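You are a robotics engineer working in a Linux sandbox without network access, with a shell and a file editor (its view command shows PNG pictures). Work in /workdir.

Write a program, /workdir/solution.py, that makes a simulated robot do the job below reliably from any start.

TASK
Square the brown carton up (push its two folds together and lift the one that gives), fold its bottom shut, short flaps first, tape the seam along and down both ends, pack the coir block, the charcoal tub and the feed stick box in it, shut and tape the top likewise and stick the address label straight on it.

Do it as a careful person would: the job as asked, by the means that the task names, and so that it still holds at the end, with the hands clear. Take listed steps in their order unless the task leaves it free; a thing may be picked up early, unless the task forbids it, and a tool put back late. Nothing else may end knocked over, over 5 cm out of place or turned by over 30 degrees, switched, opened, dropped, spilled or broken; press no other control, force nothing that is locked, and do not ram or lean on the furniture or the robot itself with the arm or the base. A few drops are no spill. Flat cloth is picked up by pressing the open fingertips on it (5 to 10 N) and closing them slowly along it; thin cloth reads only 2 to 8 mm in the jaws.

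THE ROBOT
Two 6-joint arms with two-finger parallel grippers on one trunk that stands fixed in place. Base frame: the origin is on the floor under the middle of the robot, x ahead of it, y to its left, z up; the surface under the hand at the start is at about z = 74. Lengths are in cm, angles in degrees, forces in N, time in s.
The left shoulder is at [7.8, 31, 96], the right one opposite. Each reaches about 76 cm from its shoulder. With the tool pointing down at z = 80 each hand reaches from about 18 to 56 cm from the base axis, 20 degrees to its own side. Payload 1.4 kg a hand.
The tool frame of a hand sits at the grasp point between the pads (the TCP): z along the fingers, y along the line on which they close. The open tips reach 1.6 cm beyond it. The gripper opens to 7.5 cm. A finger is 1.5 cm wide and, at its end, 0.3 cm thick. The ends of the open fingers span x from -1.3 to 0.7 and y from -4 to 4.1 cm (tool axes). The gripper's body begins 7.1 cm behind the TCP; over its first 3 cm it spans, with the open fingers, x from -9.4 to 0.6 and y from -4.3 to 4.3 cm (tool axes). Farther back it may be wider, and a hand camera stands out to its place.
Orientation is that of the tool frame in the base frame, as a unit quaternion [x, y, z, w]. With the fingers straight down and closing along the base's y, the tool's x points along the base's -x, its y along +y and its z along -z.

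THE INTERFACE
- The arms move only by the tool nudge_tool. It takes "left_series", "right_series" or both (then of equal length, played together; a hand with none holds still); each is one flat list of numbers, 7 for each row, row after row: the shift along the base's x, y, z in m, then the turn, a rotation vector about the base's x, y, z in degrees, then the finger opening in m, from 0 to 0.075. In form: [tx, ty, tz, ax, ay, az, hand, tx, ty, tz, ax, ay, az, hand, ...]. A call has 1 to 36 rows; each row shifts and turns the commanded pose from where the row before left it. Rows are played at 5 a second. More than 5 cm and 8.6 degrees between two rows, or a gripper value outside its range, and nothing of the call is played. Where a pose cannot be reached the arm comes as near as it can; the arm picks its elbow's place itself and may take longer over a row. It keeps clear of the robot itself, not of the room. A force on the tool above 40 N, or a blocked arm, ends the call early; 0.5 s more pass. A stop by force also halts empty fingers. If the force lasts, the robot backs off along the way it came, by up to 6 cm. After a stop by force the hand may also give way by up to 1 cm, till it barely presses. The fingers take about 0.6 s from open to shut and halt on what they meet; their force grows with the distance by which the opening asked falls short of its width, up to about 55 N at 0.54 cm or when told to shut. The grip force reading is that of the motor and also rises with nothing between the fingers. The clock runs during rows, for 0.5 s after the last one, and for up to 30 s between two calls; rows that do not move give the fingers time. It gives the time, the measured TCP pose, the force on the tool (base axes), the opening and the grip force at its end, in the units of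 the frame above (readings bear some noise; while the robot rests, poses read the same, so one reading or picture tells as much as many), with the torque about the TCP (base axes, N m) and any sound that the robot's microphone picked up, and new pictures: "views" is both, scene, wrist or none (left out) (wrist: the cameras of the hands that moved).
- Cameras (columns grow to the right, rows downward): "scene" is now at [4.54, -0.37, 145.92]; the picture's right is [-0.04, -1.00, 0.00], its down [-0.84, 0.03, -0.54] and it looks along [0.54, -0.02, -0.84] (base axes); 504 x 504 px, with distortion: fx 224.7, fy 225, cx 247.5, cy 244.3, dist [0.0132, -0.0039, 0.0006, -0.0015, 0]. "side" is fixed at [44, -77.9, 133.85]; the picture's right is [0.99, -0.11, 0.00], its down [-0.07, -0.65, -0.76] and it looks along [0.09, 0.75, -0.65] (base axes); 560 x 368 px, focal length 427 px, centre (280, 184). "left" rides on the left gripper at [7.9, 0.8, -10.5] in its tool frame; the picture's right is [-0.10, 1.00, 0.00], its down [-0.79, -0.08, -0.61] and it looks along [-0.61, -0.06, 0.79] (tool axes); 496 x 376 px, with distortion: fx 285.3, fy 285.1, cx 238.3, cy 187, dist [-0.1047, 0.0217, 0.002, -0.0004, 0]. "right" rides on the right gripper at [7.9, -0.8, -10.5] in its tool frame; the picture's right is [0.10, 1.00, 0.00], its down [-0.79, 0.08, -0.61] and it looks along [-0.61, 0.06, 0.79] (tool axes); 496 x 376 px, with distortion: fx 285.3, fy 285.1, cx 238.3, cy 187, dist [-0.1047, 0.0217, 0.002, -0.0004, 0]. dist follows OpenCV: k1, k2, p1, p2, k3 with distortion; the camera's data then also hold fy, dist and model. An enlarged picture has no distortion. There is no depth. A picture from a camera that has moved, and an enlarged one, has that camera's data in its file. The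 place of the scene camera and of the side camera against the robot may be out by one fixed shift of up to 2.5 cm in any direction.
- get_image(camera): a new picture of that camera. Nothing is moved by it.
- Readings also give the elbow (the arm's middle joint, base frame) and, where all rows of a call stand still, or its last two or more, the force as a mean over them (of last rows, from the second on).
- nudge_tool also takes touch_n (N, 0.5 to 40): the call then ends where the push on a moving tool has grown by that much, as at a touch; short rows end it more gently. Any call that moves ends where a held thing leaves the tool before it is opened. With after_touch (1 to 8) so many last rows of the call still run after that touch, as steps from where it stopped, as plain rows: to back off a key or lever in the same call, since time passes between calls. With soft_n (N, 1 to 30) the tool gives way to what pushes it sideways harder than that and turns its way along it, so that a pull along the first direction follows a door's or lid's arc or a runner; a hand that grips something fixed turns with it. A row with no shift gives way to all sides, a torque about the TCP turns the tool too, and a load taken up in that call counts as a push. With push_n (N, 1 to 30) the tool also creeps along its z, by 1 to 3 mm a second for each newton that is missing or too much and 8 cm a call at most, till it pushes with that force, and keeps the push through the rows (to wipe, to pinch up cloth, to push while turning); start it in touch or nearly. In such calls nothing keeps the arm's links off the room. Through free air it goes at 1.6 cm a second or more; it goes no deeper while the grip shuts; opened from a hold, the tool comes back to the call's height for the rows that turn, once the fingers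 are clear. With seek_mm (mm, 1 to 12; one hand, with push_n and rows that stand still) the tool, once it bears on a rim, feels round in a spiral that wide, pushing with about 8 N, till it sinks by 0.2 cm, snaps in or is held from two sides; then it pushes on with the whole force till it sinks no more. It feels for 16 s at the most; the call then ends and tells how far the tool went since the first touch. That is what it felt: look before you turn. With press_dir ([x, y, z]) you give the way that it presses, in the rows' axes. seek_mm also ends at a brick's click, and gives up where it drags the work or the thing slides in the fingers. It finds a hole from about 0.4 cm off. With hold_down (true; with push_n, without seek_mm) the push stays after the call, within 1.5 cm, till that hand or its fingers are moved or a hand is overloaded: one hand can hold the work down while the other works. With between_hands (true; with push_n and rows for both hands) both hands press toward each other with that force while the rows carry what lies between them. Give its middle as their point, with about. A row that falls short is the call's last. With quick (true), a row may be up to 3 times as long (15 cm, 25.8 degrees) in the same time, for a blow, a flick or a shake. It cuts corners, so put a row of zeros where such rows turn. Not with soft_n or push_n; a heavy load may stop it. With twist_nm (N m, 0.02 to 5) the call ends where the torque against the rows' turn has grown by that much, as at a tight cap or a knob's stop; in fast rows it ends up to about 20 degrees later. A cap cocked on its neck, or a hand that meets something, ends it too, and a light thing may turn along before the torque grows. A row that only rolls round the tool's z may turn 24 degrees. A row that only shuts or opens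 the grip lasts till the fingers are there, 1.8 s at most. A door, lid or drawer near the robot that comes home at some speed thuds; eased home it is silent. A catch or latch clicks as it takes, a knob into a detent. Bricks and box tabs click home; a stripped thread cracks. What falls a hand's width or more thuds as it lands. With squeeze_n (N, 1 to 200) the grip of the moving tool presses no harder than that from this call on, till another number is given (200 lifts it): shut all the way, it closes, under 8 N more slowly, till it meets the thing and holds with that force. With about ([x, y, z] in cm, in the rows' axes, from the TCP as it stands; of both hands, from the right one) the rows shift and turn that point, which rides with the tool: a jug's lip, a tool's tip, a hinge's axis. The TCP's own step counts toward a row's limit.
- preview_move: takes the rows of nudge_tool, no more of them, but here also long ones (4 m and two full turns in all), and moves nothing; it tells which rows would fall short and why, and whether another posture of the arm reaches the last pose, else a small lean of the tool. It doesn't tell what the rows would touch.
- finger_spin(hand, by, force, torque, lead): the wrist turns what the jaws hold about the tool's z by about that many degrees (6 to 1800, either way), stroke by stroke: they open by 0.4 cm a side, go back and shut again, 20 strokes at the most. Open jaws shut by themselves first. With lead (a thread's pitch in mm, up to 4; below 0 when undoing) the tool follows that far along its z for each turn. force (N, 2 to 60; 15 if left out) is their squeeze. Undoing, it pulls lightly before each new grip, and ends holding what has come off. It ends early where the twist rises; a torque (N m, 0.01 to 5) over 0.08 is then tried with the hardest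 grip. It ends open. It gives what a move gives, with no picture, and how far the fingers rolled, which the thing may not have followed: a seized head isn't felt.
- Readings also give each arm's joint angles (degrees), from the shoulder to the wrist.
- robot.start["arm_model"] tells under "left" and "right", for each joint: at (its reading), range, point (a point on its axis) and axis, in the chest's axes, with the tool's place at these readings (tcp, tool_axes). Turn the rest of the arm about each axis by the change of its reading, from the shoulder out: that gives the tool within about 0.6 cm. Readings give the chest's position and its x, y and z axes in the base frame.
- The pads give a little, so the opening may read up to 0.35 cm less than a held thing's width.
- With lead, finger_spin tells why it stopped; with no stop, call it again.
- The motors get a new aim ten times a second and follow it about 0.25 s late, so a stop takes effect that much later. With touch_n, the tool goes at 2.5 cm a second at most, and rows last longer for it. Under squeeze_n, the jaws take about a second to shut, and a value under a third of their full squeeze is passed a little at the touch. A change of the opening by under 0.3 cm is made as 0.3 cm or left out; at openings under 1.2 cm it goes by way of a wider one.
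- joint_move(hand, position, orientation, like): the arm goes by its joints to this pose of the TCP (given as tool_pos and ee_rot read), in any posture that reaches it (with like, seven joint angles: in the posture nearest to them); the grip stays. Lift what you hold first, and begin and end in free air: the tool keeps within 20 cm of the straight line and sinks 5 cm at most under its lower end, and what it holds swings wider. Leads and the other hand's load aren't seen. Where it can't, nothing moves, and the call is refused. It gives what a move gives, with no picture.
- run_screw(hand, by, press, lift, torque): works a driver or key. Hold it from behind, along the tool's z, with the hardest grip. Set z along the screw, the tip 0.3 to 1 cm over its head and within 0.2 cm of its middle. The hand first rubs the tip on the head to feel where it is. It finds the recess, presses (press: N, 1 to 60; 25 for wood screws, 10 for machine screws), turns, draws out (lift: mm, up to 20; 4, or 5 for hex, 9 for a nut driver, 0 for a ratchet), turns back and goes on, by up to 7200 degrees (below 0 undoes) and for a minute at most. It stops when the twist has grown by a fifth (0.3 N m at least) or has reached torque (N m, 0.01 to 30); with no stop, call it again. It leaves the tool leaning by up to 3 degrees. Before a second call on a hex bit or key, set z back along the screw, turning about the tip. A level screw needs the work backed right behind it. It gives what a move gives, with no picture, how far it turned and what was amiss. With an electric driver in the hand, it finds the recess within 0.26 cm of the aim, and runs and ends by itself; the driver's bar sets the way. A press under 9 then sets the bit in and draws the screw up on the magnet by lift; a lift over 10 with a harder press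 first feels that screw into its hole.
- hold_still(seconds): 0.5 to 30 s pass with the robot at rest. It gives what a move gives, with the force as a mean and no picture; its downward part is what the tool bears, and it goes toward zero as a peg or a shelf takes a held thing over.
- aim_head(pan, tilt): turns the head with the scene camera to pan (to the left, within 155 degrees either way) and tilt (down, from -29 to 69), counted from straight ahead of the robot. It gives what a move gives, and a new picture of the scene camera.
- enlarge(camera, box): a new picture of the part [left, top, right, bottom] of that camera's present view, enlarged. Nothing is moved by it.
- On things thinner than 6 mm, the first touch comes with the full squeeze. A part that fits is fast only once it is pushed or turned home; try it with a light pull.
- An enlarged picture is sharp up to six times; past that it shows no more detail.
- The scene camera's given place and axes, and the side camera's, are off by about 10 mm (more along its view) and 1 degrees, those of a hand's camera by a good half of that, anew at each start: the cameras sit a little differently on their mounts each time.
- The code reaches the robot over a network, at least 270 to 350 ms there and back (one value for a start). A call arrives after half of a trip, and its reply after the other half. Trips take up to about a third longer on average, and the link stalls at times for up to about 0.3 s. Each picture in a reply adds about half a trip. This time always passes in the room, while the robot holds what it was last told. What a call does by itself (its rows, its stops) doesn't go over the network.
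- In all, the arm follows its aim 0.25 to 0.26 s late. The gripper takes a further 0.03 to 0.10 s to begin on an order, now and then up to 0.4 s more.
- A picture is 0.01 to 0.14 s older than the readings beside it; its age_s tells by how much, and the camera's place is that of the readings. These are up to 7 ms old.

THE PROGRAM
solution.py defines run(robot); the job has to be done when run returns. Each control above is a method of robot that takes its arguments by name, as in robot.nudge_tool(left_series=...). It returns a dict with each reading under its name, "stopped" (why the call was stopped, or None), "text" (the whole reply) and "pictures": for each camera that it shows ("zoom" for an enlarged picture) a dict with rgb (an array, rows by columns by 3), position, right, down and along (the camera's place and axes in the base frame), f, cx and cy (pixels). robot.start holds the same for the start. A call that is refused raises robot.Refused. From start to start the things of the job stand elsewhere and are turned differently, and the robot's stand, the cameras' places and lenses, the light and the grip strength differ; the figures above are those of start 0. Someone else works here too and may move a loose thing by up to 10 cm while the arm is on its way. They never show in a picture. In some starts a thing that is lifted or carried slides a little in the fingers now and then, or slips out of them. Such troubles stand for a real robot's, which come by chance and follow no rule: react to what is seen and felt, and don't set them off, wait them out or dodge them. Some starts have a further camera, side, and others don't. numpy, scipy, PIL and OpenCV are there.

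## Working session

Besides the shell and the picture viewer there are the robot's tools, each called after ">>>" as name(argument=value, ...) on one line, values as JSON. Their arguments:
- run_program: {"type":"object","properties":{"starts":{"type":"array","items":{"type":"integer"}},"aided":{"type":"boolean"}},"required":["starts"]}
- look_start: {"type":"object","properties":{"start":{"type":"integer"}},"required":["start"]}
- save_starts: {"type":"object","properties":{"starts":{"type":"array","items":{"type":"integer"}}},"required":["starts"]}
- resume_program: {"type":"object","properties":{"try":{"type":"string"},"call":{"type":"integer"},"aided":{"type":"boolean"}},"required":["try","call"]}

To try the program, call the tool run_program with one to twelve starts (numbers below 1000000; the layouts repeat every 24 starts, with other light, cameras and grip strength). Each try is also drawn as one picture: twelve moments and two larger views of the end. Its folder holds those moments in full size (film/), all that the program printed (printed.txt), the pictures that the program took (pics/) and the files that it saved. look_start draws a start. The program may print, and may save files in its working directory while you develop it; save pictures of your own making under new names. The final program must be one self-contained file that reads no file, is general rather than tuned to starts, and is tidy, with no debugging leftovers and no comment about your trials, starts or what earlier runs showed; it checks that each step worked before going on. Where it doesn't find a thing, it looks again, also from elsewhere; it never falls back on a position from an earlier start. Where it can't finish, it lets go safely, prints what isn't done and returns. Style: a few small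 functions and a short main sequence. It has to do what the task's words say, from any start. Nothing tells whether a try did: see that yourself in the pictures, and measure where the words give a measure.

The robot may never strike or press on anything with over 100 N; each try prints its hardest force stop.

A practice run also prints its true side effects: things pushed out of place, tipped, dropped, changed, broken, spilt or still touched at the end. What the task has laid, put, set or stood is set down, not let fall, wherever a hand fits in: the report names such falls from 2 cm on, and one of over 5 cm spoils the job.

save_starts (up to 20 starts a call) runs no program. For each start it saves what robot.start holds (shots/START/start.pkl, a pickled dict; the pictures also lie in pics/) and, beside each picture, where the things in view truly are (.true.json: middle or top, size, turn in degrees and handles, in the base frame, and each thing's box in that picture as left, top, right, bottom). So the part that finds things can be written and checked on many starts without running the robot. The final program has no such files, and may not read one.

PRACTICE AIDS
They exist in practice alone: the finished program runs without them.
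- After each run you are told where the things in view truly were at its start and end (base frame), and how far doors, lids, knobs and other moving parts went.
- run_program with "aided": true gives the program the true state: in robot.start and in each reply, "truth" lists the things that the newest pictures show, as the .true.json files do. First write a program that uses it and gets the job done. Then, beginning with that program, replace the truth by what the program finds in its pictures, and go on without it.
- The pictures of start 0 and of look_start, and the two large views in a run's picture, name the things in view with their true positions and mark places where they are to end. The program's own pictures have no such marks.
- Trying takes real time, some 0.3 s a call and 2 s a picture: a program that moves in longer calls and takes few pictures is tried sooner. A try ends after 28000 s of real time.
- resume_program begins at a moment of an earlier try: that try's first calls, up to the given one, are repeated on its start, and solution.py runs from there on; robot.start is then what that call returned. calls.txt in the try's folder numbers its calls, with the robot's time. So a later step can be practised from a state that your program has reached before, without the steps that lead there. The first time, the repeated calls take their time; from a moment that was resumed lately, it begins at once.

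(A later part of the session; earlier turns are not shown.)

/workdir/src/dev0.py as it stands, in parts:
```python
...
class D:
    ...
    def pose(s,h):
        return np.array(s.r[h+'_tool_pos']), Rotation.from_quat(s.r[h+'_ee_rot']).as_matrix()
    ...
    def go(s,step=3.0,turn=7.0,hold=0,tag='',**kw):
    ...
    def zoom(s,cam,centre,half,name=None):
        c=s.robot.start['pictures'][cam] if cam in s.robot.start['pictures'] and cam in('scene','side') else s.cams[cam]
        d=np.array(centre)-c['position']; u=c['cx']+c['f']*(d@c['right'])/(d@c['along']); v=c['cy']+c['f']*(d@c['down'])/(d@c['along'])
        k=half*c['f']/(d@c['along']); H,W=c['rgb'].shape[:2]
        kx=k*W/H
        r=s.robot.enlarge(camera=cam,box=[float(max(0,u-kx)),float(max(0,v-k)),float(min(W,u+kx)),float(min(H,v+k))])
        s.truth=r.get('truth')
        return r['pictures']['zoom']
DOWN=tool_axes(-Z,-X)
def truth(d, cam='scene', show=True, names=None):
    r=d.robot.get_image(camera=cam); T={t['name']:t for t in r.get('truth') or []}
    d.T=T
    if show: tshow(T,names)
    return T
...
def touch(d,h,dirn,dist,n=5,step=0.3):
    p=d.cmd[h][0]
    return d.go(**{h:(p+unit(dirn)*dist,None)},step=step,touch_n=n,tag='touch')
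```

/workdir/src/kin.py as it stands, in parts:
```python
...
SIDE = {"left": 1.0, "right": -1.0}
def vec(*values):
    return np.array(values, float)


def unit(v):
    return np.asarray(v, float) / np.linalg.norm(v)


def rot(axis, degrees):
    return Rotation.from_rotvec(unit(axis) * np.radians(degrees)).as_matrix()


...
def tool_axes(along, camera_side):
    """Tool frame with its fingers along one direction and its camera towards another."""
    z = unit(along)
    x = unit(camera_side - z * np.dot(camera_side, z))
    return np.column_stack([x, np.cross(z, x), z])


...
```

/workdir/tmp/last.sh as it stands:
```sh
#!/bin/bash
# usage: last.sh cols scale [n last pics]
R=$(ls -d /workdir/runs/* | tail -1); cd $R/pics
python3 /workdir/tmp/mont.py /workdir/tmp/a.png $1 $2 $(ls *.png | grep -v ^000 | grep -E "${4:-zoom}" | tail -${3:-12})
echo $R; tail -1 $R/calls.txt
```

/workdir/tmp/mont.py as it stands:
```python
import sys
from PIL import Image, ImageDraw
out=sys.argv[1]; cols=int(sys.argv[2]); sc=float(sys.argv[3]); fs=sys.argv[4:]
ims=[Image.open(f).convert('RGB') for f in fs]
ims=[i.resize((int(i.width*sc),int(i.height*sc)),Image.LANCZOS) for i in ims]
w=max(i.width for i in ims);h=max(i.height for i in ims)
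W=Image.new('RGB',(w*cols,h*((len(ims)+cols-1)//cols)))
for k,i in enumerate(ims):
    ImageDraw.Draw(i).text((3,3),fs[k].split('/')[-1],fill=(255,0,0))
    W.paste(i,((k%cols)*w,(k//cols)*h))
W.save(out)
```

>>> run_program(starts=[1], aided=true)

```text
start 1: the program ran to its end; ended at 20 s after 12 calls; force stops 0; side effects: swap label is still touched; picture: runs/008_start1/film.png
truly, at the start (base frame, cm): brown carton middle [43.0, -14.5, 74.2], turned -90.0 degrees; coir block middle [34.0, 3.0, 75.8], turned -2.0 degrees; brown carton inside top [38.5, -14.5, 81.8], turned -90.0 degrees; charcoal tub middle [35.0, 15.2, 76.8], turned -20.0 degrees; feed stick box middle [45.6, 13.3, 75.5], turned 180.0 degrees; address label middle [54.5, 7.0, 81.5], turned -90.0 degrees; brown carton back bottom flap middle [34.1, -29.5, 75.1], turned to 0.0 degrees (shut 90.0, open 0.0); brown carton back wall middle [43.0, -29.5, 75.1], turned to 178.0 degrees (shut 90.0, open 0.0); brown carton right bottom flap middle [34.5, -33.0, 74.4], turned to -0.0 degrees (shut 90.0, open 0.0); brown carton front bottom flap middle [34.1, -14.5, 74.2], turned to 0.0 degrees (shut 90.0, open 0.0); brown carton right wall middle [43.0, -33.0, 74.4], turned to 2.0 degrees (shut 90.0, open 0.0); brown carton left bottom flap middle [34.5, -11.0, 74.8], turned to 0.0 degrees (shut 90.0, open 0.0); brown carton left wall middle [43.0, -11.0, 74.8], turned to 2.0 degrees (shut 90.0, open 0.0); brown carton back top flap middle [51.9, -29.5, 75.1], turned to 0.0 degrees (shut 90.0, open 0.0); brown carton right top flap middle [51.5, -33.0, 74.4], turned to -0.0 degrees (shut 90.0, open 0.0); brown carton front top flap middle [51.9, -14.5, 74.2], turned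 to 0.0 degrees (shut 90.0, open 0.0)
truly, at the end (base frame, cm): brown carton middle [42.8, -11.1, 74.2], turned -89.0 degrees; coir block middle [34.0, 3.0, 75.8], turned -2.0 degrees; brown carton inside top [38.3, -11.1, 81.8], turned -89.0 degrees; charcoal tub middle [35.0, 15.2, 76.8], turned -20.0 degrees; feed stick box middle [45.6, 13.3, 75.5], turned 180.0 degrees; address label middle [54.5, 7.0, 81.7], turned -90.0 degrees; brown carton left wall middle [42.7, -7.6, 74.8], turned to 2.0 degrees (shut 90.0, open 0.0); brown carton right wall middle [42.9, -29.6, 74.4], turned to 2.0 degrees (shut 90.0, open 0.0); brown carton left bottom flap middle [34.2, -7.6, 74.8], turned to 0.0 degrees (shut 90.0, open 0.0); brown carton left top flap middle [51.2, -7.5, 74.8], turned to 0.0 degrees (shut 90.0, open 0.0); brown carton back wall middle [42.9, -26.1, 75.1], turned to 178.0 degrees (shut 90.0, open 0.0); brown carton right top flap middle [51.4, -29.5, 74.4], turned to -0.0 degrees (shut 90.0, open 0.0); brown carton right bottom flap middle [34.4, -29.7, 74.4], turned to -0.0 degrees (shut 90.0, open 0.0); brown carton front bottom flap middle [33.9, -11.2, 74.2], turned to 0.0 degrees (shut 90.0, open 0.0); brown carton front top flap middle [51.6, -11.0, 74.2], turned to 0.0 degrees (shut 90.0, open 0.0); green tape gun middle [44.7, -50.2, 76.9], turned 4.0 degrees
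truly, parts that move: brown carton back bottom flap turns from 90 (shut) to 0 (open) degrees: 0 at the start, 0 to 0 on the way, 0 at the end; brown carton back wall turns from 90 (shut) to 0 (open) degrees: 178 at the start, 178 to 178 on the way, 178 at the end; brown carton right bottom flap turns from 90 (shut) to 0 (open) degrees: -0 at the start, -0 to -0 on the way, -0 at the end; brown carton front bottom flap turns from 90 (shut) to 0 (open) degrees: 0 at the start, 0 to 0 on the way, 0 at the end; brown carton right wall turns from 90 (shut) to 0 (open) degrees: 2 at the start, 2 to 2 on the way, 2 at the end; brown carton left bottom flap turns from 90 (shut) to 0 (open) degrees: 0 at the start, 0 to 0 on the way, 0 at the end; brown carton left wall turns from 90 (shut) to 0 (open) degrees: 2 at the start, 2 to 2 on the way, 2 at the end; brown carton back top flap turns from 90 (shut) to 0 (open) degrees: 0 at the start, 0 to 0 on the way, 0 at the end
 l t3 pos [42.93 -1.65 77.06] err [-0.07  0.1   0.06] [ 0.2  0.3 -0.4] F [-5.7, 3.7, 1.0] w 0.0 
 r t3 pos [ 43.19 -41.8   77.19] err [ 0.19 -0.1   0.09] [ 0.  -0.1  0. ] F [-3.2, 1.6, 1.2] w 0.0 
touch l t5 pos [43.01 -1.72 75.63] err [0.01 0.03 1.63] [ 0.1  0.1 -0.4] F [0.1, 0.5, 0.8] w 0.0 stopped in row 7 (left hand): the force on the tool changed by as much as w
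touch r t8 pos [ 43.18 -41.82  75.64] err [ 0.18 -0.12  1.54] [ 0.  -0.1  0. ] F [1.0, -1.3, 1.9] w 0.0 stopped in row 8 (right hand): the force on the tool changed by as much as 
 l t9 pos [43.05 -1.76 75.6 ] err [ 0.04 -0.04  0.27] [0.  0.  0.1] F [-3.5, 2.6, 3.4] w 0.0 
 r t9 pos [ 43.18 -41.84  75.65] err [ 0.   -0.02 -0.09] [0.  0.1 0. ] F [0.3, 0.9, 0.2] w 0.0 
touch r t12 pos [ 43.17 -38.14  75.69] err [-0.01 -0.32 -0.05] [-0.7  0.1  0.2] F [1.3, -1.0, -2.0] w 0.0 
 r t14 pos [ 43.14 -37.67  75.62] err [-0.04 -0.35 -0.12] [-0.9  0.2  0.3] F [2.4, -1.4, 0.3] w 0.0 
 r t16 pos [ 43.12 -36.99  77.09] err [-0.06 -0.07 -0.15] [-0.3  0.2  0.1] F [1.5, -0.4, -1.6] w 0.0 
   T: FBF=0 FTF=0 KW=178 LBF=0 LTF=0 LW=2 RBF=-0 RTF=-0 RW=2 inside [38.3, -11.1, 81.8] yaw-89.0 tiltNone
 r t19 pos [ 43.26 -36.64  78.54] err [ 0.08 -0.12 -0.2 ] [-0.3  0.1  0.1] F [2.4, 0.5, -2.9] w 0.0 
   T: FBF=0 FTF=0 KW=178 LBF=0 LTF=0 LW=2 RBF=-0 RTF=-0 RW=2 inside [38.3, -11.1, 81.8] yaw-89.0 tiltNone
```

```bash
cd /workdir; tmp/last.sh 2 1
```

```text
/workdir/runs/008_start1
12 19.4 s enlarge
```

View /workdir/tmp/a.png

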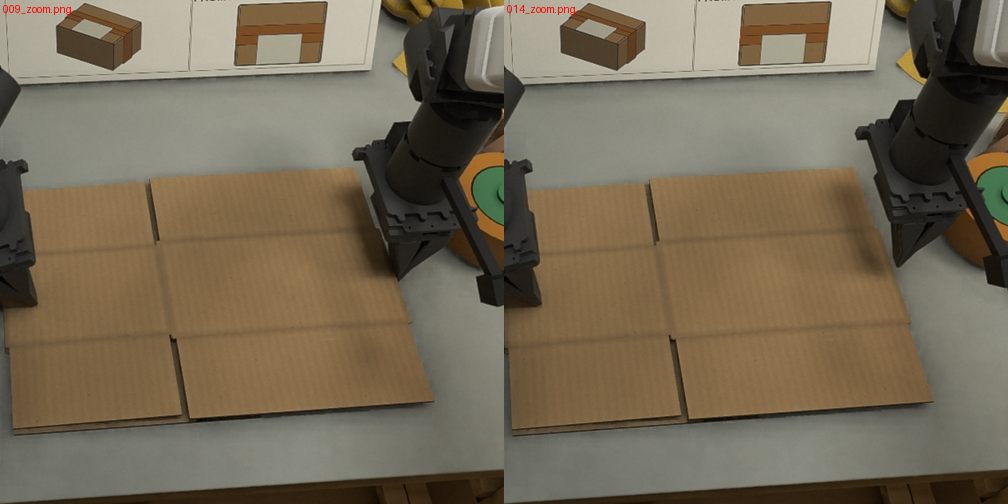

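```bash
cd /workdir; cat > tmp/e.py <<'E'
def run(robot):
    d=D(robot)
    RL=rot(X,-20)@rot(Z,-10)@DOWN; RR=DOWN
    tipL=lambda p: np.array(p)-1.6*RL[:,2]
    x=39.5
    d.go(left=[([40,5,90],RL,0),(tipL([x,-2.3,75.5]),RL,0)],right=[([x,-41.7,90],RR,0),([x,-41.7,77.1],RR,0)])
    touch(d,'left',-Z,3,8); touch(d,'right',-Z,3,8)
    d.go(left=(d.cmd['left'][0]-Z*0.3,),right=(d.cmd['right'][0]+Z*0.1,))
    touch(d,'right',Y,3,10)
    d.go(right=(d.cmd['right'][0]+Y*0.5,),step=0.3)
    d.zoom('scene',[43,-22,78],24)
    p=d.cmd['right'][0].copy()
    d.go(right=(p+[0,0.4,1.5],),step=0.3)
    truth(d)
    d.go(right=(p+[0,0.8,3],),step=0.3)
    truth(d)
    d.zoom('scene',[43,-22,78],24)
E
cat src/kin.py src/dev0.py tmp/e.py > solution.py
```

```text
(no output)
```

>>> run_program(starts=[1], aided=true)

```text
start 1: the program ran to its end; ended at 20 s after 12 calls; force stops 0; side effects: swap carton left is still touched; swap carton back is still touched; picture: runs/009_start1/film.png
truly, at the start (base frame, cm): brown carton middle [43.0, -14.5, 74.2], turned -90.0 degrees; coir block middle [34.0, 3.0, 75.8], turned -2.0 degrees; brown carton inside top [38.5, -14.5, 81.8], turned -90.0 degrees; charcoal tub middle [35.0, 15.2, 76.8], turned -20.0 degrees; feed stick box middle [45.6, 13.3, 75.5], turned 180.0 degrees; address label middle [54.5, 7.0, 81.5], turned -90.0 degrees; brown carton back bottom flap middle [34.1, -29.5, 75.1], turned to 0.0 degrees (shut 90.0, open 0.0); brown carton back wall middle [43.0, -29.5, 75.1], turned to 178.0 degrees (shut 90.0, open 0.0); brown carton right bottom flap middle [34.5, -33.0, 74.4], turned to -0.0 degrees (shut 90.0, open 0.0); brown carton front bottom flap middle [34.1, -14.5, 74.2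], turned to 0.0 degrees (shut 90.0, open 0.0); brown carton right wall middle [43.0, -33.0, 74.4], turned to 2.0 degrees (shut 90.0, open 0.0); brown carton left bottom flap middle [34.5, -11.0, 74.8], turned to 0.0 degrees (shut 90.0, open 0.0); brown carton left wall middle [43.0, -11.0, 74.8], turned to 2.0 degrees (shut 90.0, open 0.0); brown carton back top flap middle [51.9, -29.5, 75.1], turned to 0.0 degrees (shut 90.0, open 0.0); brown carton right top flap middle [51.5, -33.0, 74.4], turned to -0.0 degrees (shut 90.0, open 0.0); brown carton front top flap middle [51.9, -14.5, 74.2], turned to 0.0 degrees (shut 90.0, open 0.0)
truly, at the end (base frame, cm): brown carton middle [43.3, -14.0, 75.0], turned -88.0 degrees; coir block middle [34.0, 3.0, 75.8], turned -2.0 degrees; brown carton inside top [38.8, -13.5, 82.7], turned -88.0 degrees; charcoal tub middle [35.0, 15.2, 76.8], turned -20.0 degrees; feed stick box middle [45.6, 13.3, 75.5], turned 180.0 degrees; address label middle [54.5, 7.0, 81.5], turned -90.0 degrees; brown carton right wall middle [43.8, -32.4, 76.8], turned to 2.0 degrees (shut 90.0, open 0.0); brown carton left bottom flap middle [34.7, -10.7, 75.4], turned to 0.0 degrees (shut 90.0, open 0.0); brown carton left wall middle [43.2, -10.4, 75.4], turned to 2.0 degrees (shut 90.0, open 0.0); brown carton right bottom flap middle [35.3, -32.6, 76.8], turned to -0.0 degrees (shut 90.0, open 0.0); green tape gun middle [44.7, -50.2, 76.9], turned 4.0 degrees; brown carton back wall middle [43.7, -28.8, 77.1], turned to 178.0 degrees (shut 90.0, open 0.0); brown carton front bottom flap middle [34.4, -14.2, 75.0], turned to 0.0 degrees (shut 90.0, open 0.0); brown carton back bottom flap middle [34.8, -29.1, 77.1], turned to 0.0 degrees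 (shut 90.0, open 0.0); brown carton right top flap middle [52.3, -32.2, 76.8], turned to -0.0 degrees (shut 90.0, open 0.0); brown carton left top flap middle [51.7, -10.2, 75.4], turned to 0.0 degrees (shut 90.0, open 0.0)
truly, parts that move: brown carton back bottom flap turns from 90 (shut) to 0 (open) degrees: 0 at the start, 0 to 0 on the way, 0 at the end; brown carton back wall turns from 90 (shut) to 0 (open) degrees: 178 at the start, 178 to 178 on the way, 178 at the end; brown carton right bottom flap turns from 90 (shut) to 0 (open) degrees: -0 at the start, -0 to -0 on the way, -0 at the end; brown carton front bottom flap turns from 90 (shut) to 0 (open) degrees: 0 at the start, 0 to 0 on the way, 0 at the end; brown carton right wall turns from 90 (shut) to 0 (open) degrees: 2 at the start, 2 to 2 on the way, 2 at the end; brown carton left bottom flap turns from 90 (shut) to 0 (open) degrees: 0 at the start, 0 to 0 on the way, 0 at the end; brown carton left wall turns from 90 (shut) to 0 (open) degrees: 2 at the start, 2 to 2 on the way, 2 at the end; brown carton back top flap turns from 90 (shut) to 0 (open) degrees: 0 at the start, 0 to 0 on the way, 0 at the end
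 l t3 pos [39.47 -1.66 77.06] err [-0.03  0.09  0.06] [-0.1  0.  -0. ] F [-1.6, 1.3, 1.4] w 0.0 
 r t3 pos [ 39.7  -41.79  77.17] err [ 0.2  -0.09  0.07] [ 0.  -0.1  0. ] F [-0.2, 0.7, 1.5] w 0.0 
touch l t6 pos [39.47 -1.68 75.28] err [-0.03  0.07  1.28] [-0.5  0.3 -0.1] F [-1.4, 1.3, 0.5] w 0.0 stopped in row 9 (left hand): the force on the tool changed by as much as w
touch r t8 pos [ 39.64 -41.82  75.61] err [ 0.14 -0.12  1.51] [0.  0.1 0. ] F [1.1, -1.4, 2.2] w 0.0 stopped in row 8 (right hand): the force on the tool changed by as much as 
 l t9 pos [39.49 -1.7  75.23] err [ 0.02 -0.02  0.25] [ 0.   0.2 -0. ] F [-3.1, 2.2, 3.6] w 0.0 
 r t9 pos [ 39.75 -41.8   75.65] err [ 0.11  0.02 -0.06] [ 0.  -0.1  0.1] F [-1.4, 1.2, 0.4] w 0.0 
touch r t12 pos [ 40.01 -40.38  75.63] err [ 0.37 -1.56 -0.08] [-3.7 -0.7  0.9] F [2.9, -7.0, -0.3] w 0.0 
 r t13 pos [ 40.24 -40.23  75.65] err [ 0.6  -1.91 -0.06] [-5. -1.  1.] F [2.0, -7.5, -1.5] w 0.0 
 r t16 pos [ 40.29 -40.07  77.11] err [ 0.65 -2.15 -0.1 ] [-5.4 -1.4  1.4] F [2.0, -7.8, -0.6] w 0.0 
   T: FBF=0 KBF=0 KW=178 LBF=0 LTF=0 LW=2 RBF=-0 RTF=-0 RW=2 inside [38.8, -13.9, 82.3] yaw-89.0 tiltNone
 r t18 pos [ 40.52 -39.83  78.56] err [ 0.88 -2.31 -0.15] [-5.8 -1.5  1.6] F [0.8, -8.7, -1.1] w 0.0 
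   T: FBF=0 KBF=0 KW=178 LBF=0 LTF=0 LW=2 RBF=-0 RTF=-0 RW=2 inside [38.8, -13.5, 82.7] yaw-88.0 tiltNone
```

```bash
cd /workdir; tmp/last.sh 2 1
```

```text
/workdir/runs/009_start1
12 19.2 s enlarge
```

View /workdir/tmp/a.png

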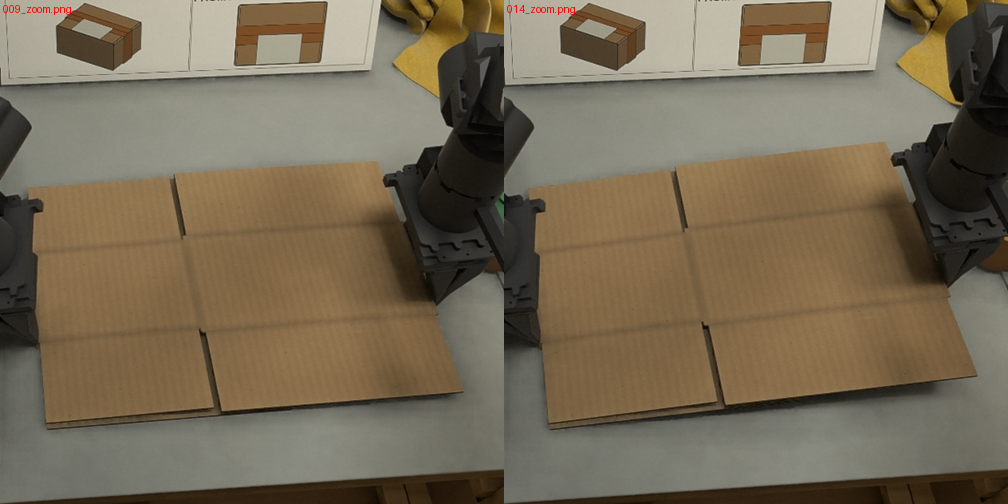

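```bash
cd /workdir; cat > src/rec.py <<'E'

import pickle as _pk, os as _os, traceback as _tb, sys as _sys
class _Rec:
    """development only: logs the calls, and replays an earlier log up to the resume point"""
    def __init__(s, robot, old, n):
        s._r=robot; s.Refused=robot.Refused; s._n=n
        s._old=old; s._log=[]; s.start=old['start'] if old else robot.start
        s._out=_sys.stdout
        if old and n: _sys.stdout=open(_os.devnull,'w')
    def __getattr__(s,name):
        def call(**kw):
            k=len(s._log)
            if k<s._n:
                o=s._old['log'][k]
                if not _same((name,kw),o[:2]): print('REPLAY MISMATCH',k+1,name,file=s._out)
                r=o[2]
                if k+1==s._n: _sys.stdout=s._out
            else:
                try: r=getattr(s._r,name)(**kw)
                except s.Refused as e: r=('refused',str(e))
            s._log.append((name,kw,r))
            if isinstance(r,tuple): raise s.Refused(r[1])
            return _cp(r)
        return call
def _cp(r):
    import copy; return copy.deepcopy(r)
def _same(a,b):
    if a[0]!=b[0] or set(a[1])!=set(b[1]): return False
    for k,v in a[1].items():
        w=b[1][k]
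        if isinstance(v,(str,bool)) or v is None:
            if v!=w: return False
        elif np.shape(v)!=np.shape(w) or not np.allclose(v,w,atol=1e-6): return False
    return True
_run=run
def run(robot):
    old=_pk.load(open(_RESUME[0],'rb')) if _RESUME else None
    r=_Rec(robot,old,_RESUME[1] if _RESUME else 0)
    try: _run(r)
    except Exception:
        _sys.stdout=r._out; print(_tb.format_exc())
    _sys.stdout=r._out
    _pk.dump({'start':r.start,'log':r._log},open('log.pkl','wb'))
E
cat > b.py <<'E'
#!/usr/bin/env python3
"""b.py files... [-r RUN|last [N]] : build solution.py; with -r find first differing call and embed the resume"""
import sys,glob,pickle,io,contextlib,os
a=sys.argv[1:]; res=None
if '-r' in a:
    i=a.index('-r'); res=a[i+1:]; a=a[:i]
src=''.join(open(f).read() for f in a)
R='None'
if res:
    run=sorted(glob.glob('/workdir/runs/*'))[-1] if res[0]=='last' else glob.glob('/workdir/runs/%s*'%res[0])[0]
    f=glob.glob(run+'/**/log.pkl',recursive=True)[0]; old=pickle.load(open(f,'rb'))
    ns={}; exec(compile(src+'\n_RESUME=None\n'+open('src/rec.py').read(),'sol','exec'),ns)
    class Stop(BaseException): pass
    class Fake:
        class Refused(Exception): pass
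        start=old['start']; k=0
        def __getattr__(s,name):
            def call(**kw):
                if Fake.k>=len(old['log']) or (len(res)>1 and Fake.k>=int(res[1])) or not ns['_same']((name,kw),old['log'][Fake.k][:2]): raise Stop()
                r=old['log'][Fake.k][2]; Fake.k+=1
                if isinstance(r,tuple): raise Fake.Refused(r[1])
                return ns['_cp'](r)
            return call
    os.makedirs('/workdir/tmp/o',exist_ok=True); os.chdir('/workdir/tmp/o')
    try:
        with contextlib.redirect_stdout(io.StringIO()): ns['_run'](Fake())
    except Stop: pass
    os.chdir('/workdir')
    print('resume',os.path.basename(run),'call',Fake.k,'of',len(old['log']))
    R=repr((f,Fake.k))
open('solution.py','w').write(src+'\n_RESUME=%s\n'%R+open('src/rec.py').read())
E
chmod +x b.py
cat > tmp/e.py <<'E'
def run(robot):
    import os; print(os.getcwd(), os.path.exists('/workdir/b.py'))
    d=D(robot)
    RL=rot(X,-20)@rot(Z,-10)@DOWN; RR=rot(X,10)@DOWN
    tipL=lambda p: np.array(p)-1.6*RL[:,2]
    x=39.5
    d.go(left=[([40,5,90],RL,0),(tipL([x,-2.3,75.5]),RL,0)],right=[([x,-41.7,90],RR,0),([x,-41.7,77.1],RR,0)])
    touch(d,'left',-Z,3,8); touch(d,'right',-Z,3,8)
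    d.go(left=(d.cmd['left'][0]-Z*0.4,),right=(d.cmd['right'][0]+Z*0.1,))
    d.go(right=(d.cmd['right'][0]+Y*3,),step=0.4)
    d.go(right=(d.cmd['right'][0]+[0,0.4,1.5],),step=0.4)
    for i in range(4):
        d.go(right=(d.cmd['right'][0]+[0,1.2,0],rot(X,3)@d.cmd['right'][1]),left=(d.cmd['left'][0]-Y*0.8,rot(X,-1.5)@d.cmd['left'][1]),step=0.3)
        truth(d)
    d.zoom('scene',[43,-22,78],24)
E
./b.py src/kin.py src/dev0.py tmp/e.py
```

```text
(no output)
```

>>> run_program(starts=[1], aided=true)

```text
start 1: the program ran to its end; ended at 22 s after 15 calls; force stops 0; side effects: swap carton left is still touched; swap carton back is still touched; picture: runs/010_start1/film.png
truly, at the start (base frame, cm): brown carton middle [43.0, -14.5, 74.2], turned -90.0 degrees; coir block middle [34.0, 3.0, 75.8], turned -2.0 degrees; brown carton inside top [38.5, -14.5, 81.8], turned -90.0 degrees; charcoal tub middle [35.0, 15.2, 76.8], turned -20.0 degrees; feed stick box middle [45.6, 13.3, 75.5], turned 180.0 degrees; address label middle [54.5, 7.0, 81.5], turned -90.0 degrees; brown carton back bottom flap middle [34.1, -29.5, 75.1], turned to 0.0 degrees (shut 90.0, open 0.0); brown carton back wall middle [43.0, -29.5, 75.1], turned to 178.0 degrees (shut 90.0, open 0.0); brown carton right bottom flap middle [34.5, -33.0, 74.4], turned to -0.0 degrees (shut 90.0, open 0.0); brown carton front bottom flap middle [34.1, -14.5, 74.2], turned to 0.0 degrees (shut 90.0, open 0.0); brown carton right wall middle [43.0, -33.0, 74.4], turned to 2.0 degrees (shut 90.0, open 0.0); brown carton left bottom flap middle [34.5, -11.0, 74.8], turned to 0.0 degrees (shut 90.0, open 0.0); brown carton left wall middle [43.0, -11.0, 74.8], turned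 to 2.0 degrees (shut 90.0, open 0.0); brown carton back top flap middle [51.9, -29.5, 75.1], turned to 0.0 degrees (shut 90.0, open 0.0); brown carton right top flap middle [51.5, -33.0, 74.4], turned to -0.0 degrees (shut 90.0, open 0.0); brown carton front top flap middle [51.9, -14.5, 74.2], turned to 0.0 degrees (shut 90.0, open 0.0)
truly, at the end (base frame, cm): brown carton middle [43.6, -14.0, 74.4], turned -86.0 degrees; coir block middle [34.0, 3.0, 75.8], turned -2.0 degrees; brown carton inside top [39.1, -14.2, 82.0], turned -86.0 degrees; charcoal tub middle [35.0, 15.2, 76.8], turned -20.0 degrees; feed stick box middle [45.6, 13.3, 75.5], turned 180.0 degrees; address label middle [54.5, 7.0, 81.5], turned -90.0 degrees; brown carton right wall middle [44.7, -32.5, 74.9], turned to 2.0 degrees (shut 90.0, open 0.0); brown carton left bottom flap middle [34.9, -11.0, 74.9], turned to -0.3 degrees (shut 90.0, open 0.0); brown carton left wall middle [43.4, -10.5, 74.9], turned to 2.1 degrees (shut 90.0, open 0.0); brown carton right bottom flap middle [36.3, -33.0, 74.8], turned to -0.0 degrees (shut 90.0, open 0.0); green tape gun middle [44.7, -50.2, 76.9], turned 4.0 degrees; brown carton back wall middle [44.5, -28.9, 75.5], turned to 178.0 degrees (shut 90.0, open 0.0); brown carton front bottom flap middle [34.7, -14.6, 74.3], turned to 0.5 degrees (shut 90.0, open 0.0); brown carton back bottom flap middle [35.7, -29.5, 75.4], turned to 0.0 degrees (shut 90.0, open 0.0); brown carton right top flap middle [53.2, -31.9, 74.9], turned to -0.0 degrees (shut 90.0, open 0.0); brown carton left top flap middle [51.8, -10.0, 75.0], turned to 0.0 degrees (shut 90.0, open 0.0)
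truly, parts that move: brown carton back bottom flap turns from 90 (shut) to 0 (open) degrees: 0 at the start, 0 to 0 on the way, 0 at the end; brown carton back wall turns from 90 (shut) to 0 (open) degrees: 178 at the start, 178 to 178 on the way, 178 at the end; brown carton right bottom flap turns from 90 (shut) to 0 (open) degrees: -0 at the start, -0 to -0 on the way, -0 at the end; brown carton front bottom flap turns from 90 (shut) to 0 (open) degrees: 0 at the start, 0 to 0.5 on the way, 0.5 at the end; brown carton right wall turns from 90 (shut) to 0 (open) degrees: 2 at the start, 2 to 2 on the way, 2 at the end; brown carton left bottom flap turns from 90 (shut) to 0 (open) degrees: 0 at the start, -0.3 to 0 on the way, -0.3 at the end; brown carton left wall turns from 90 (shut) to 0 (open) degrees: 2 at the start, 2 to 2.1 on the way, 2.1 at the end; brown carton back top flap turns from 90 (shut) to 0 (open) degrees: 0 at the start, 0 to 0 on the way, 0 at the end
/workdir/runs/010_start1 True
 l t3 pos [39.46 -1.66 77.06] err [-0.04  0.09  0.06] [-0.1  0.  -0. ] F [-1.6, 1.3, 1.4] w 0.0 
 r t3 pos [ 39.69 -41.87  77.21] err [ 0.19 -0.17  0.11] [-0.4 -0.2 -0.2] F [0.1, 0.8, 1.4] w 0.0 
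touch l t6 pos [39.44 -1.74 75.27] err [-0.06  0.01  1.27] [-0.2  0.  -0. ] F [1.7, 0.2, 0.9] w 0.0 stopped in row 9 (left hand): the force on the tool changed by as much as w
touch r t8 pos [ 39.62 -41.83  75.63] err [ 0.12 -0.13  1.53] [-0.2 -0.1 -0.2] F [0.8, -0.5, 2.0] w 0.0 stopped in row 8 (right hand): the force on the tool changed by as much as 
 l t9 pos [39.46 -1.83 75.19] err [ 0.02 -0.09  0.32] [-0.1  0.1 -0. ] F [-2.7, 2.8, 6.4] w 0.0 
 r t9 pos [ 39.66 -41.84  75.66] err [ 0.04 -0.01 -0.07] [0. 0. 0.] F [-1.5, 0.9, 0.8] w 0.0 
 r t12 pos [ 39.73 -40.57  75.61] err [ 0.11 -1.74 -0.12] [-3.8 -0.3  0.9] F [2.3, -8.2, 3.6] w 0.0 
 r t13 pos [ 40.38 -40.28  76.74] err [ 0.76 -1.85 -0.49] [-4.7 -1.7  1.1] F [0.6, -8.0, -1.0] w 0.0 
 l t15 pos [39.29 -1.69 75.22] err [-0.15  0.85  0.35] [1.9 0.6 0.1] F [-0.3, 10.1, 10.1] w 0.0 
 r t15 pos [ 40.67 -40.13  76.76] err [ 1.05 -2.9  -0.47] [-7.5 -1.9  1.5] F [1.6, -9.5, -0.3] w 0.0 
   T: FBF=0 KBF=0 KW=178 LBF=0 LTF=0 LW=2 RBF=-0 RTF=-0 RW=2 inside [38.8, -14.1, 82.2] yaw-88.0 tiltNone
 l t17 pos [39.22 -1.74 75.21] err [-0.22  1.6   0.34] [3.1 1.  0.2] F [1.2, 12.0, 15.4] w 0.0 
 r t17 pos [ 40.96 -39.97  76.59] err [ 1.34 -3.94 -0.64] [-10.5  -2.8   1.9] F [-0.6, -13.1, 0.3] w 0.0 
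   T: FBF=0 KBF=0 KW=178 LBF=-0 LTF=0 LW=2 RBF=-0 RTF=-0 RW=2 inside [38.9, -14.1, 82.1] yaw-88.0 tiltNone
 l t19 pos [39.11 -1.83 75.18] err [-0.33  2.31  0.31] [5.  1.5 0. ] F [-2.0, 17.9, 21.3] w 0.0 
 r t19 pos [ 41.26 -39.82  76.3 ] err [ 1.64 -4.99 -0.93] [-13.5  -3.7   2.5] F [-0.7, -17.2, 0.1] w 0.0 
   T: FBF=0 KBF=0 KW=178 LBF=-0 LTF=0 LW=2 RBF=-0 RTF=-0 RW=2 inside [39.0, -14.1, 82.1] yaw-87.0 tiltNone
 l t21 pos [39.01 -1.91 75.21] err [-0.43  3.03  0.34] [6.6 1.6 0.1] F [3.1, 19.8, 25.5] w 0.0 
 r t21 pos [ 41.79 -39.66  76.02] err [ 2.17 -6.03 -1.21] [-16.6  -5.1   3.4] F [-0.9, -18.5, 1.2] w 0.0 
   T: FBF=0 KBF=0 KW=178 LBF=-0 LTF=0 LW=2 RBF=-0 RTF=-0 RW=2 inside [39.1, -14.2, 82.0] yaw-86.0 tiltNone
```

```bash
cd /workdir; tmp/last.sh 2 1; ls $(ls -d runs/* | tail -1); head -1 $(ls -d runs/* | tail -1)/printed.txt
```

```text
/workdir/runs/010_start1
15 22.1 s enlarge
calls.txt
film
film.png
log.pkl
pics
printed.txt
solution.py
/workdir/runs/010_start1 True
```

View /workdir/tmp/a.png

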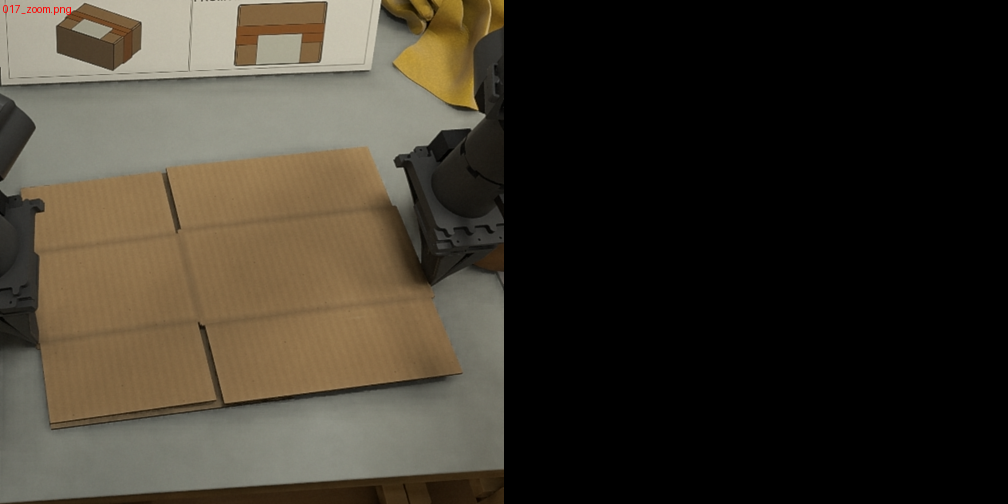

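```bash
cd /workdir; cat >> src/dev0.py <<'E'
CAM={'left':vec(7.9,0.8,-10.5),'right':vec(7.9,-0.8,-10.5)}
def campose(h,eye,target,fingers_side):
    """tool pose which puts the hand camera at eye looking at target"""
    s=SIDE[h]; al=unit(vec(-0.61,-0.06*s,0.79)); dn=vec(-0.79,-0.08*s,-0.61); C=tool_axes(al,dn)
    W=tool_axes(np.array(target,float)-eye,np.array(fingers_side,float)); R=W@C.T
    return np.array(eye,float)-R@CAM[h],R
def hzoom(d,h,target,half):
    if not hasattr(d,'cams'): d.cams={}
    p,R=d.pose(h); s=SIDE[h]
    c=dict(d.robot.start['pictures'][h]); c['position']=p+R@CAM[h]
    c['along']=R@vec(-0.61,-0.06*s,0.79); c['down']=R@vec(-0.79,-0.08*s,-0.61); c['right']=R@vec(-0.1*s,1,0)
    d.cams[h]=c
    v=np.array(target,float)-c['position']; u=c['cx']+c['f']*(v@c['right'])/(v@c['along']); w=c['cy']+c['f']*(v@c['down'])/(v@c['along'])
    k=half*c['f']/(v@c['along']); kx=k*496/376
    r=d.robot.enlarge(camera=h,box=[float(max(0,u-kx)),float(max(0,w-k)),float(min(496,u+kx)),float(min(376,w+k))])
    return r['pictures']['zoom']
E
cat > tmp/e.py <<'E'
def run(robot):
    d=D(robot)
    for eye,t in [([24,-42.5,78],[38,-40.5,78]),([24,-22,78],[38,-22,78])]:
        p,R=campose('right',vec(*eye),t,Z)
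        d.go(right=[(p+Z*4,R,7.5),(p,R)])
        hzoom(d,'right',[36,t[1],74.7],4)
    d.go(right=([36,-25,95],DOWN))
    d.go(right=([38,-48,95],DOWN))
    for t in ([56,-50,77],):
        p,R=campose('right',vec(47,-50,97),vec(52,-50,77),X)
        d.go(right=(p,R),views='wrist')
        hzoom(d,'right',[55,-51,77],6)
    d.go(right=([38,-28,95],DOWN))
    p,R=campose('right',vec(36,-8,80),vec(45,-1,79),Z)
    d.go(right=(p,R),views='wrist')
    hzoom(d,'right',[40,-3.5,74.5],2)
E
./b.py src/kin.py src/dev0.py tmp/e.py
```

```text
(no output)
```

>>> run_program(starts=[1])

```text
start 1: the program ran to its end; ended at 20 s after 11 calls; force stops 0; side effects: none; picture: runs/011_start1/film.png
truly, at the start (base frame, cm): brown carton middle [43.0, -14.5, 74.2], turned -90.0 degrees; coir block middle [34.0, 3.0, 75.8], turned -2.0 degrees; brown carton inside top [38.5, -14.5, 81.8], turned -90.0 degrees; charcoal tub middle [35.0, 15.2, 76.8], turned -20.0 degrees; feed stick box middle [45.6, 13.3, 75.5], turned 180.0 degrees; address label middle [54.5, 7.0, 81.5], turned -90.0 degrees; brown carton back bottom flap middle [34.1, -29.5, 75.1], turned to 0.0 degrees (shut 90.0, open 0.0); brown carton back wall middle [43.0, -29.5, 75.1], turned to 178.0 degrees (shut 90.0, open 0.0); brown carton right bottom flap middle [34.5, -33.0, 74.4], turned to -0.0 degrees (shut 90.0, open 0.0); brown carton front bottom flap middle [34.1, -14.5, 74.2], turned to 0.0 degrees (shut 90.0, open 0.0); brown carton right wall middle [43.0, -33.0, 74.4], turned to 2.0 degrees (shut 90.0, open 0.0); brown carton left bottom flap middle [34.5, -11.0, 74.8], turned to 0.0 degrees (shut 90.0, open 0.0); brown carton left wall middle [43.0, -11.0, 74.8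], turned to 2.0 degrees (shut 90.0, open 0.0); brown carton back top flap middle [51.9, -29.5, 75.1], turned to 0.0 degrees (shut 90.0, open 0.0); brown carton right top flap middle [51.5, -33.0, 74.4], turned to -0.0 degrees (shut 90.0, open 0.0); brown carton front top flap middle [51.9, -14.5, 74.2], turned to 0.0 degrees (shut 90.0, open 0.0)
truly, at the end (base frame, cm): brown carton middle [43.0, -14.5, 74.2], turned -90.0 degrees; coir block middle [34.0, 3.0, 75.8], turned -2.0 degrees; brown carton inside top [38.5, -14.5, 81.8], turned -90.0 degrees; charcoal tub middle [35.0, 15.2, 76.8], turned -20.0 degrees; feed stick box middle [45.6, 13.3, 75.5], turned 180.0 degrees; address label middle [54.5, 7.0, 81.5], turned -90.0 degrees; brown carton left bottom flap middle [34.5, -11.0, 74.8], turned to 0.0 degrees (shut 90.0, open 0.0); brown carton left wall middle [43.0, -11.0, 74.8], turned to 2.0 degrees (shut 90.0, open 0.0); brown carton front bottom flap middle [34.1, -14.5, 74.2], turned to 0.0 degrees (shut 90.0, open 0.0); brown carton left top flap middle [51.5, -11.0, 74.8], turned to 0.0 degrees (shut 90.0, open 0.0); label feeder middle [57.1, 7.0, 77.7], turned -90.0 degrees; brown carton front top flap middle [51.9, -14.5, 74.2], turned to 0.0 degrees (shut 90.0, open 0.0); brown carton back bottom flap middle [34.1, -29.5, 75.1], turned to 0.0 degrees (shut 90.0, open 0.0); brown carton back wall middle [43.0, -29.5, 75.1], turned to 178.0 degrees (shut 90.0, open 0.0); brown carton back top flap middle [51.9, -29.5, 75.1], turned to 0.0 degrees (shut 90.0, open 0.0); brown carton right bottom flap middle [34.5, -33.0, 74.4], turned to -0.0 degrees (shut 90.0, open 0.0)
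truly, parts that move: brown carton back bottom flap turns from 90 (shut) to 0 (open) degrees: 0 at the start, 0 to 0 on the way, 0 at the end; brown carton back wall turns from 90 (shut) to 0 (open) degrees: 178 at the start, 178 to 178 on the way, 178 at the end; brown carton right bottom flap turns from 90 (shut) to 0 (open) degrees: -0 at the start, -0 to -0 on the way, -0 at the end; brown carton front bottom flap turns from 90 (shut) to 0 (open) degrees: 0 at the start, 0 to 0 on the way, 0 at the end; brown carton right wall turns from 90 (shut) to 0 (open) degrees: 2 at the start, 2 to 2 on the way, 2 at the end; brown carton left bottom flap turns from 90 (shut) to 0 (open) degrees: 0 at the start, 0 to 0 on the way, 0 at the end; brown carton left wall turns from 90 (shut) to 0 (open) degrees: 2 at the start, 2 to 2 on the way, 2 at the end; brown carton back top flap turns from 90 (shut) to 0 (open) degrees: 0 at the start, 0 to 0 on the way, 0 at the end
 r t3 pos [ 37.14 -40.7   77.85] err [ 0.11 -0.08  0.01] [-0.  -0.2 -0.2] F [-0.6, 0.0, 1.5] w 7.5 
 r t6 pos [ 37.08 -22.07  77.8 ] err [-0.08 -0.09 -0.04] [ 0.1 -0.2 -0. ] F [0.7, -0.3, 3.2] w 7.5 
 r t9 pos [ 35.8  -24.91  95.06] err [-0.2   0.09  0.06] [-0.2  0.1 -0.2] F [-4.7, -1.0, -1.1] w 7.5 
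 r t11 pos [ 37.97 -48.12  95.17] err [-0.03 -0.12  0.17] [-0.5  0.1 -0.2] F [-3.0, 2.1, -1.7] w 7.5 
  !! limit right [ 50.03 -49.98  84.19] [-20.47  81.85  13.76 106.84   8.03 -13.14] -35.0
 r t13 pos [ 42.28 -48.62  91.42] err [-7.75  1.36  7.23] [  0.8 -16.2   4. ] F [-3.3, 1.0, -1.1] w 7.5 
     right hand out of reach, approached as far as the arm can: row 3 (row 3: joint 4 at its end (1 is at the shoulder); short by 2.5 cm and 4.0 degrees)
 r t16 pos [ 30.08 -26.76 102.22] err [-7.92  1.24  7.22] [  0.8 -15.6   3.7] F [0.3, -0.9, -0.8] w 7.5 
 r t19 pos [38.29  1.28 85.66] err [-8.04  1.22  6.97] [  7.1 -14.4   1.5] F [-2.2, -2.7, 2.1] w 7.5 
Traceback (most recent call last):
  File "solution.py", line 244, in run
    try: _run(r)
         ~~~~^^^
  File "solution.py", line 203, in run
    hzoom(d,'right',[40,-3.5,74.5],2)
    ~~~~~^^^^^^^^^^^^^^^^^^^^^^^^^^^^
  File "solution.py", line 186, in hzoom
    r=d.robot.enlarge(camera=h,box=[float(max(0,u-kx)),float(max(0,w-k)),float(min(496,u+kx)),float(min(376,w+k))])
  File "solution.py", line 227, in call
    if isinstance(r,tuple): raise s.Refused(r[1])
                            ^^^^^^^^^^^^^^^^^^^^^
Refused: -87.71254850118379 is not a number from 0 to 376
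```

```bash
cd /workdir; tmp/last.sh 3 1.2 9 png
```

```text
/workdir/runs/011_start1
10 19.2 s nudge_tool
```

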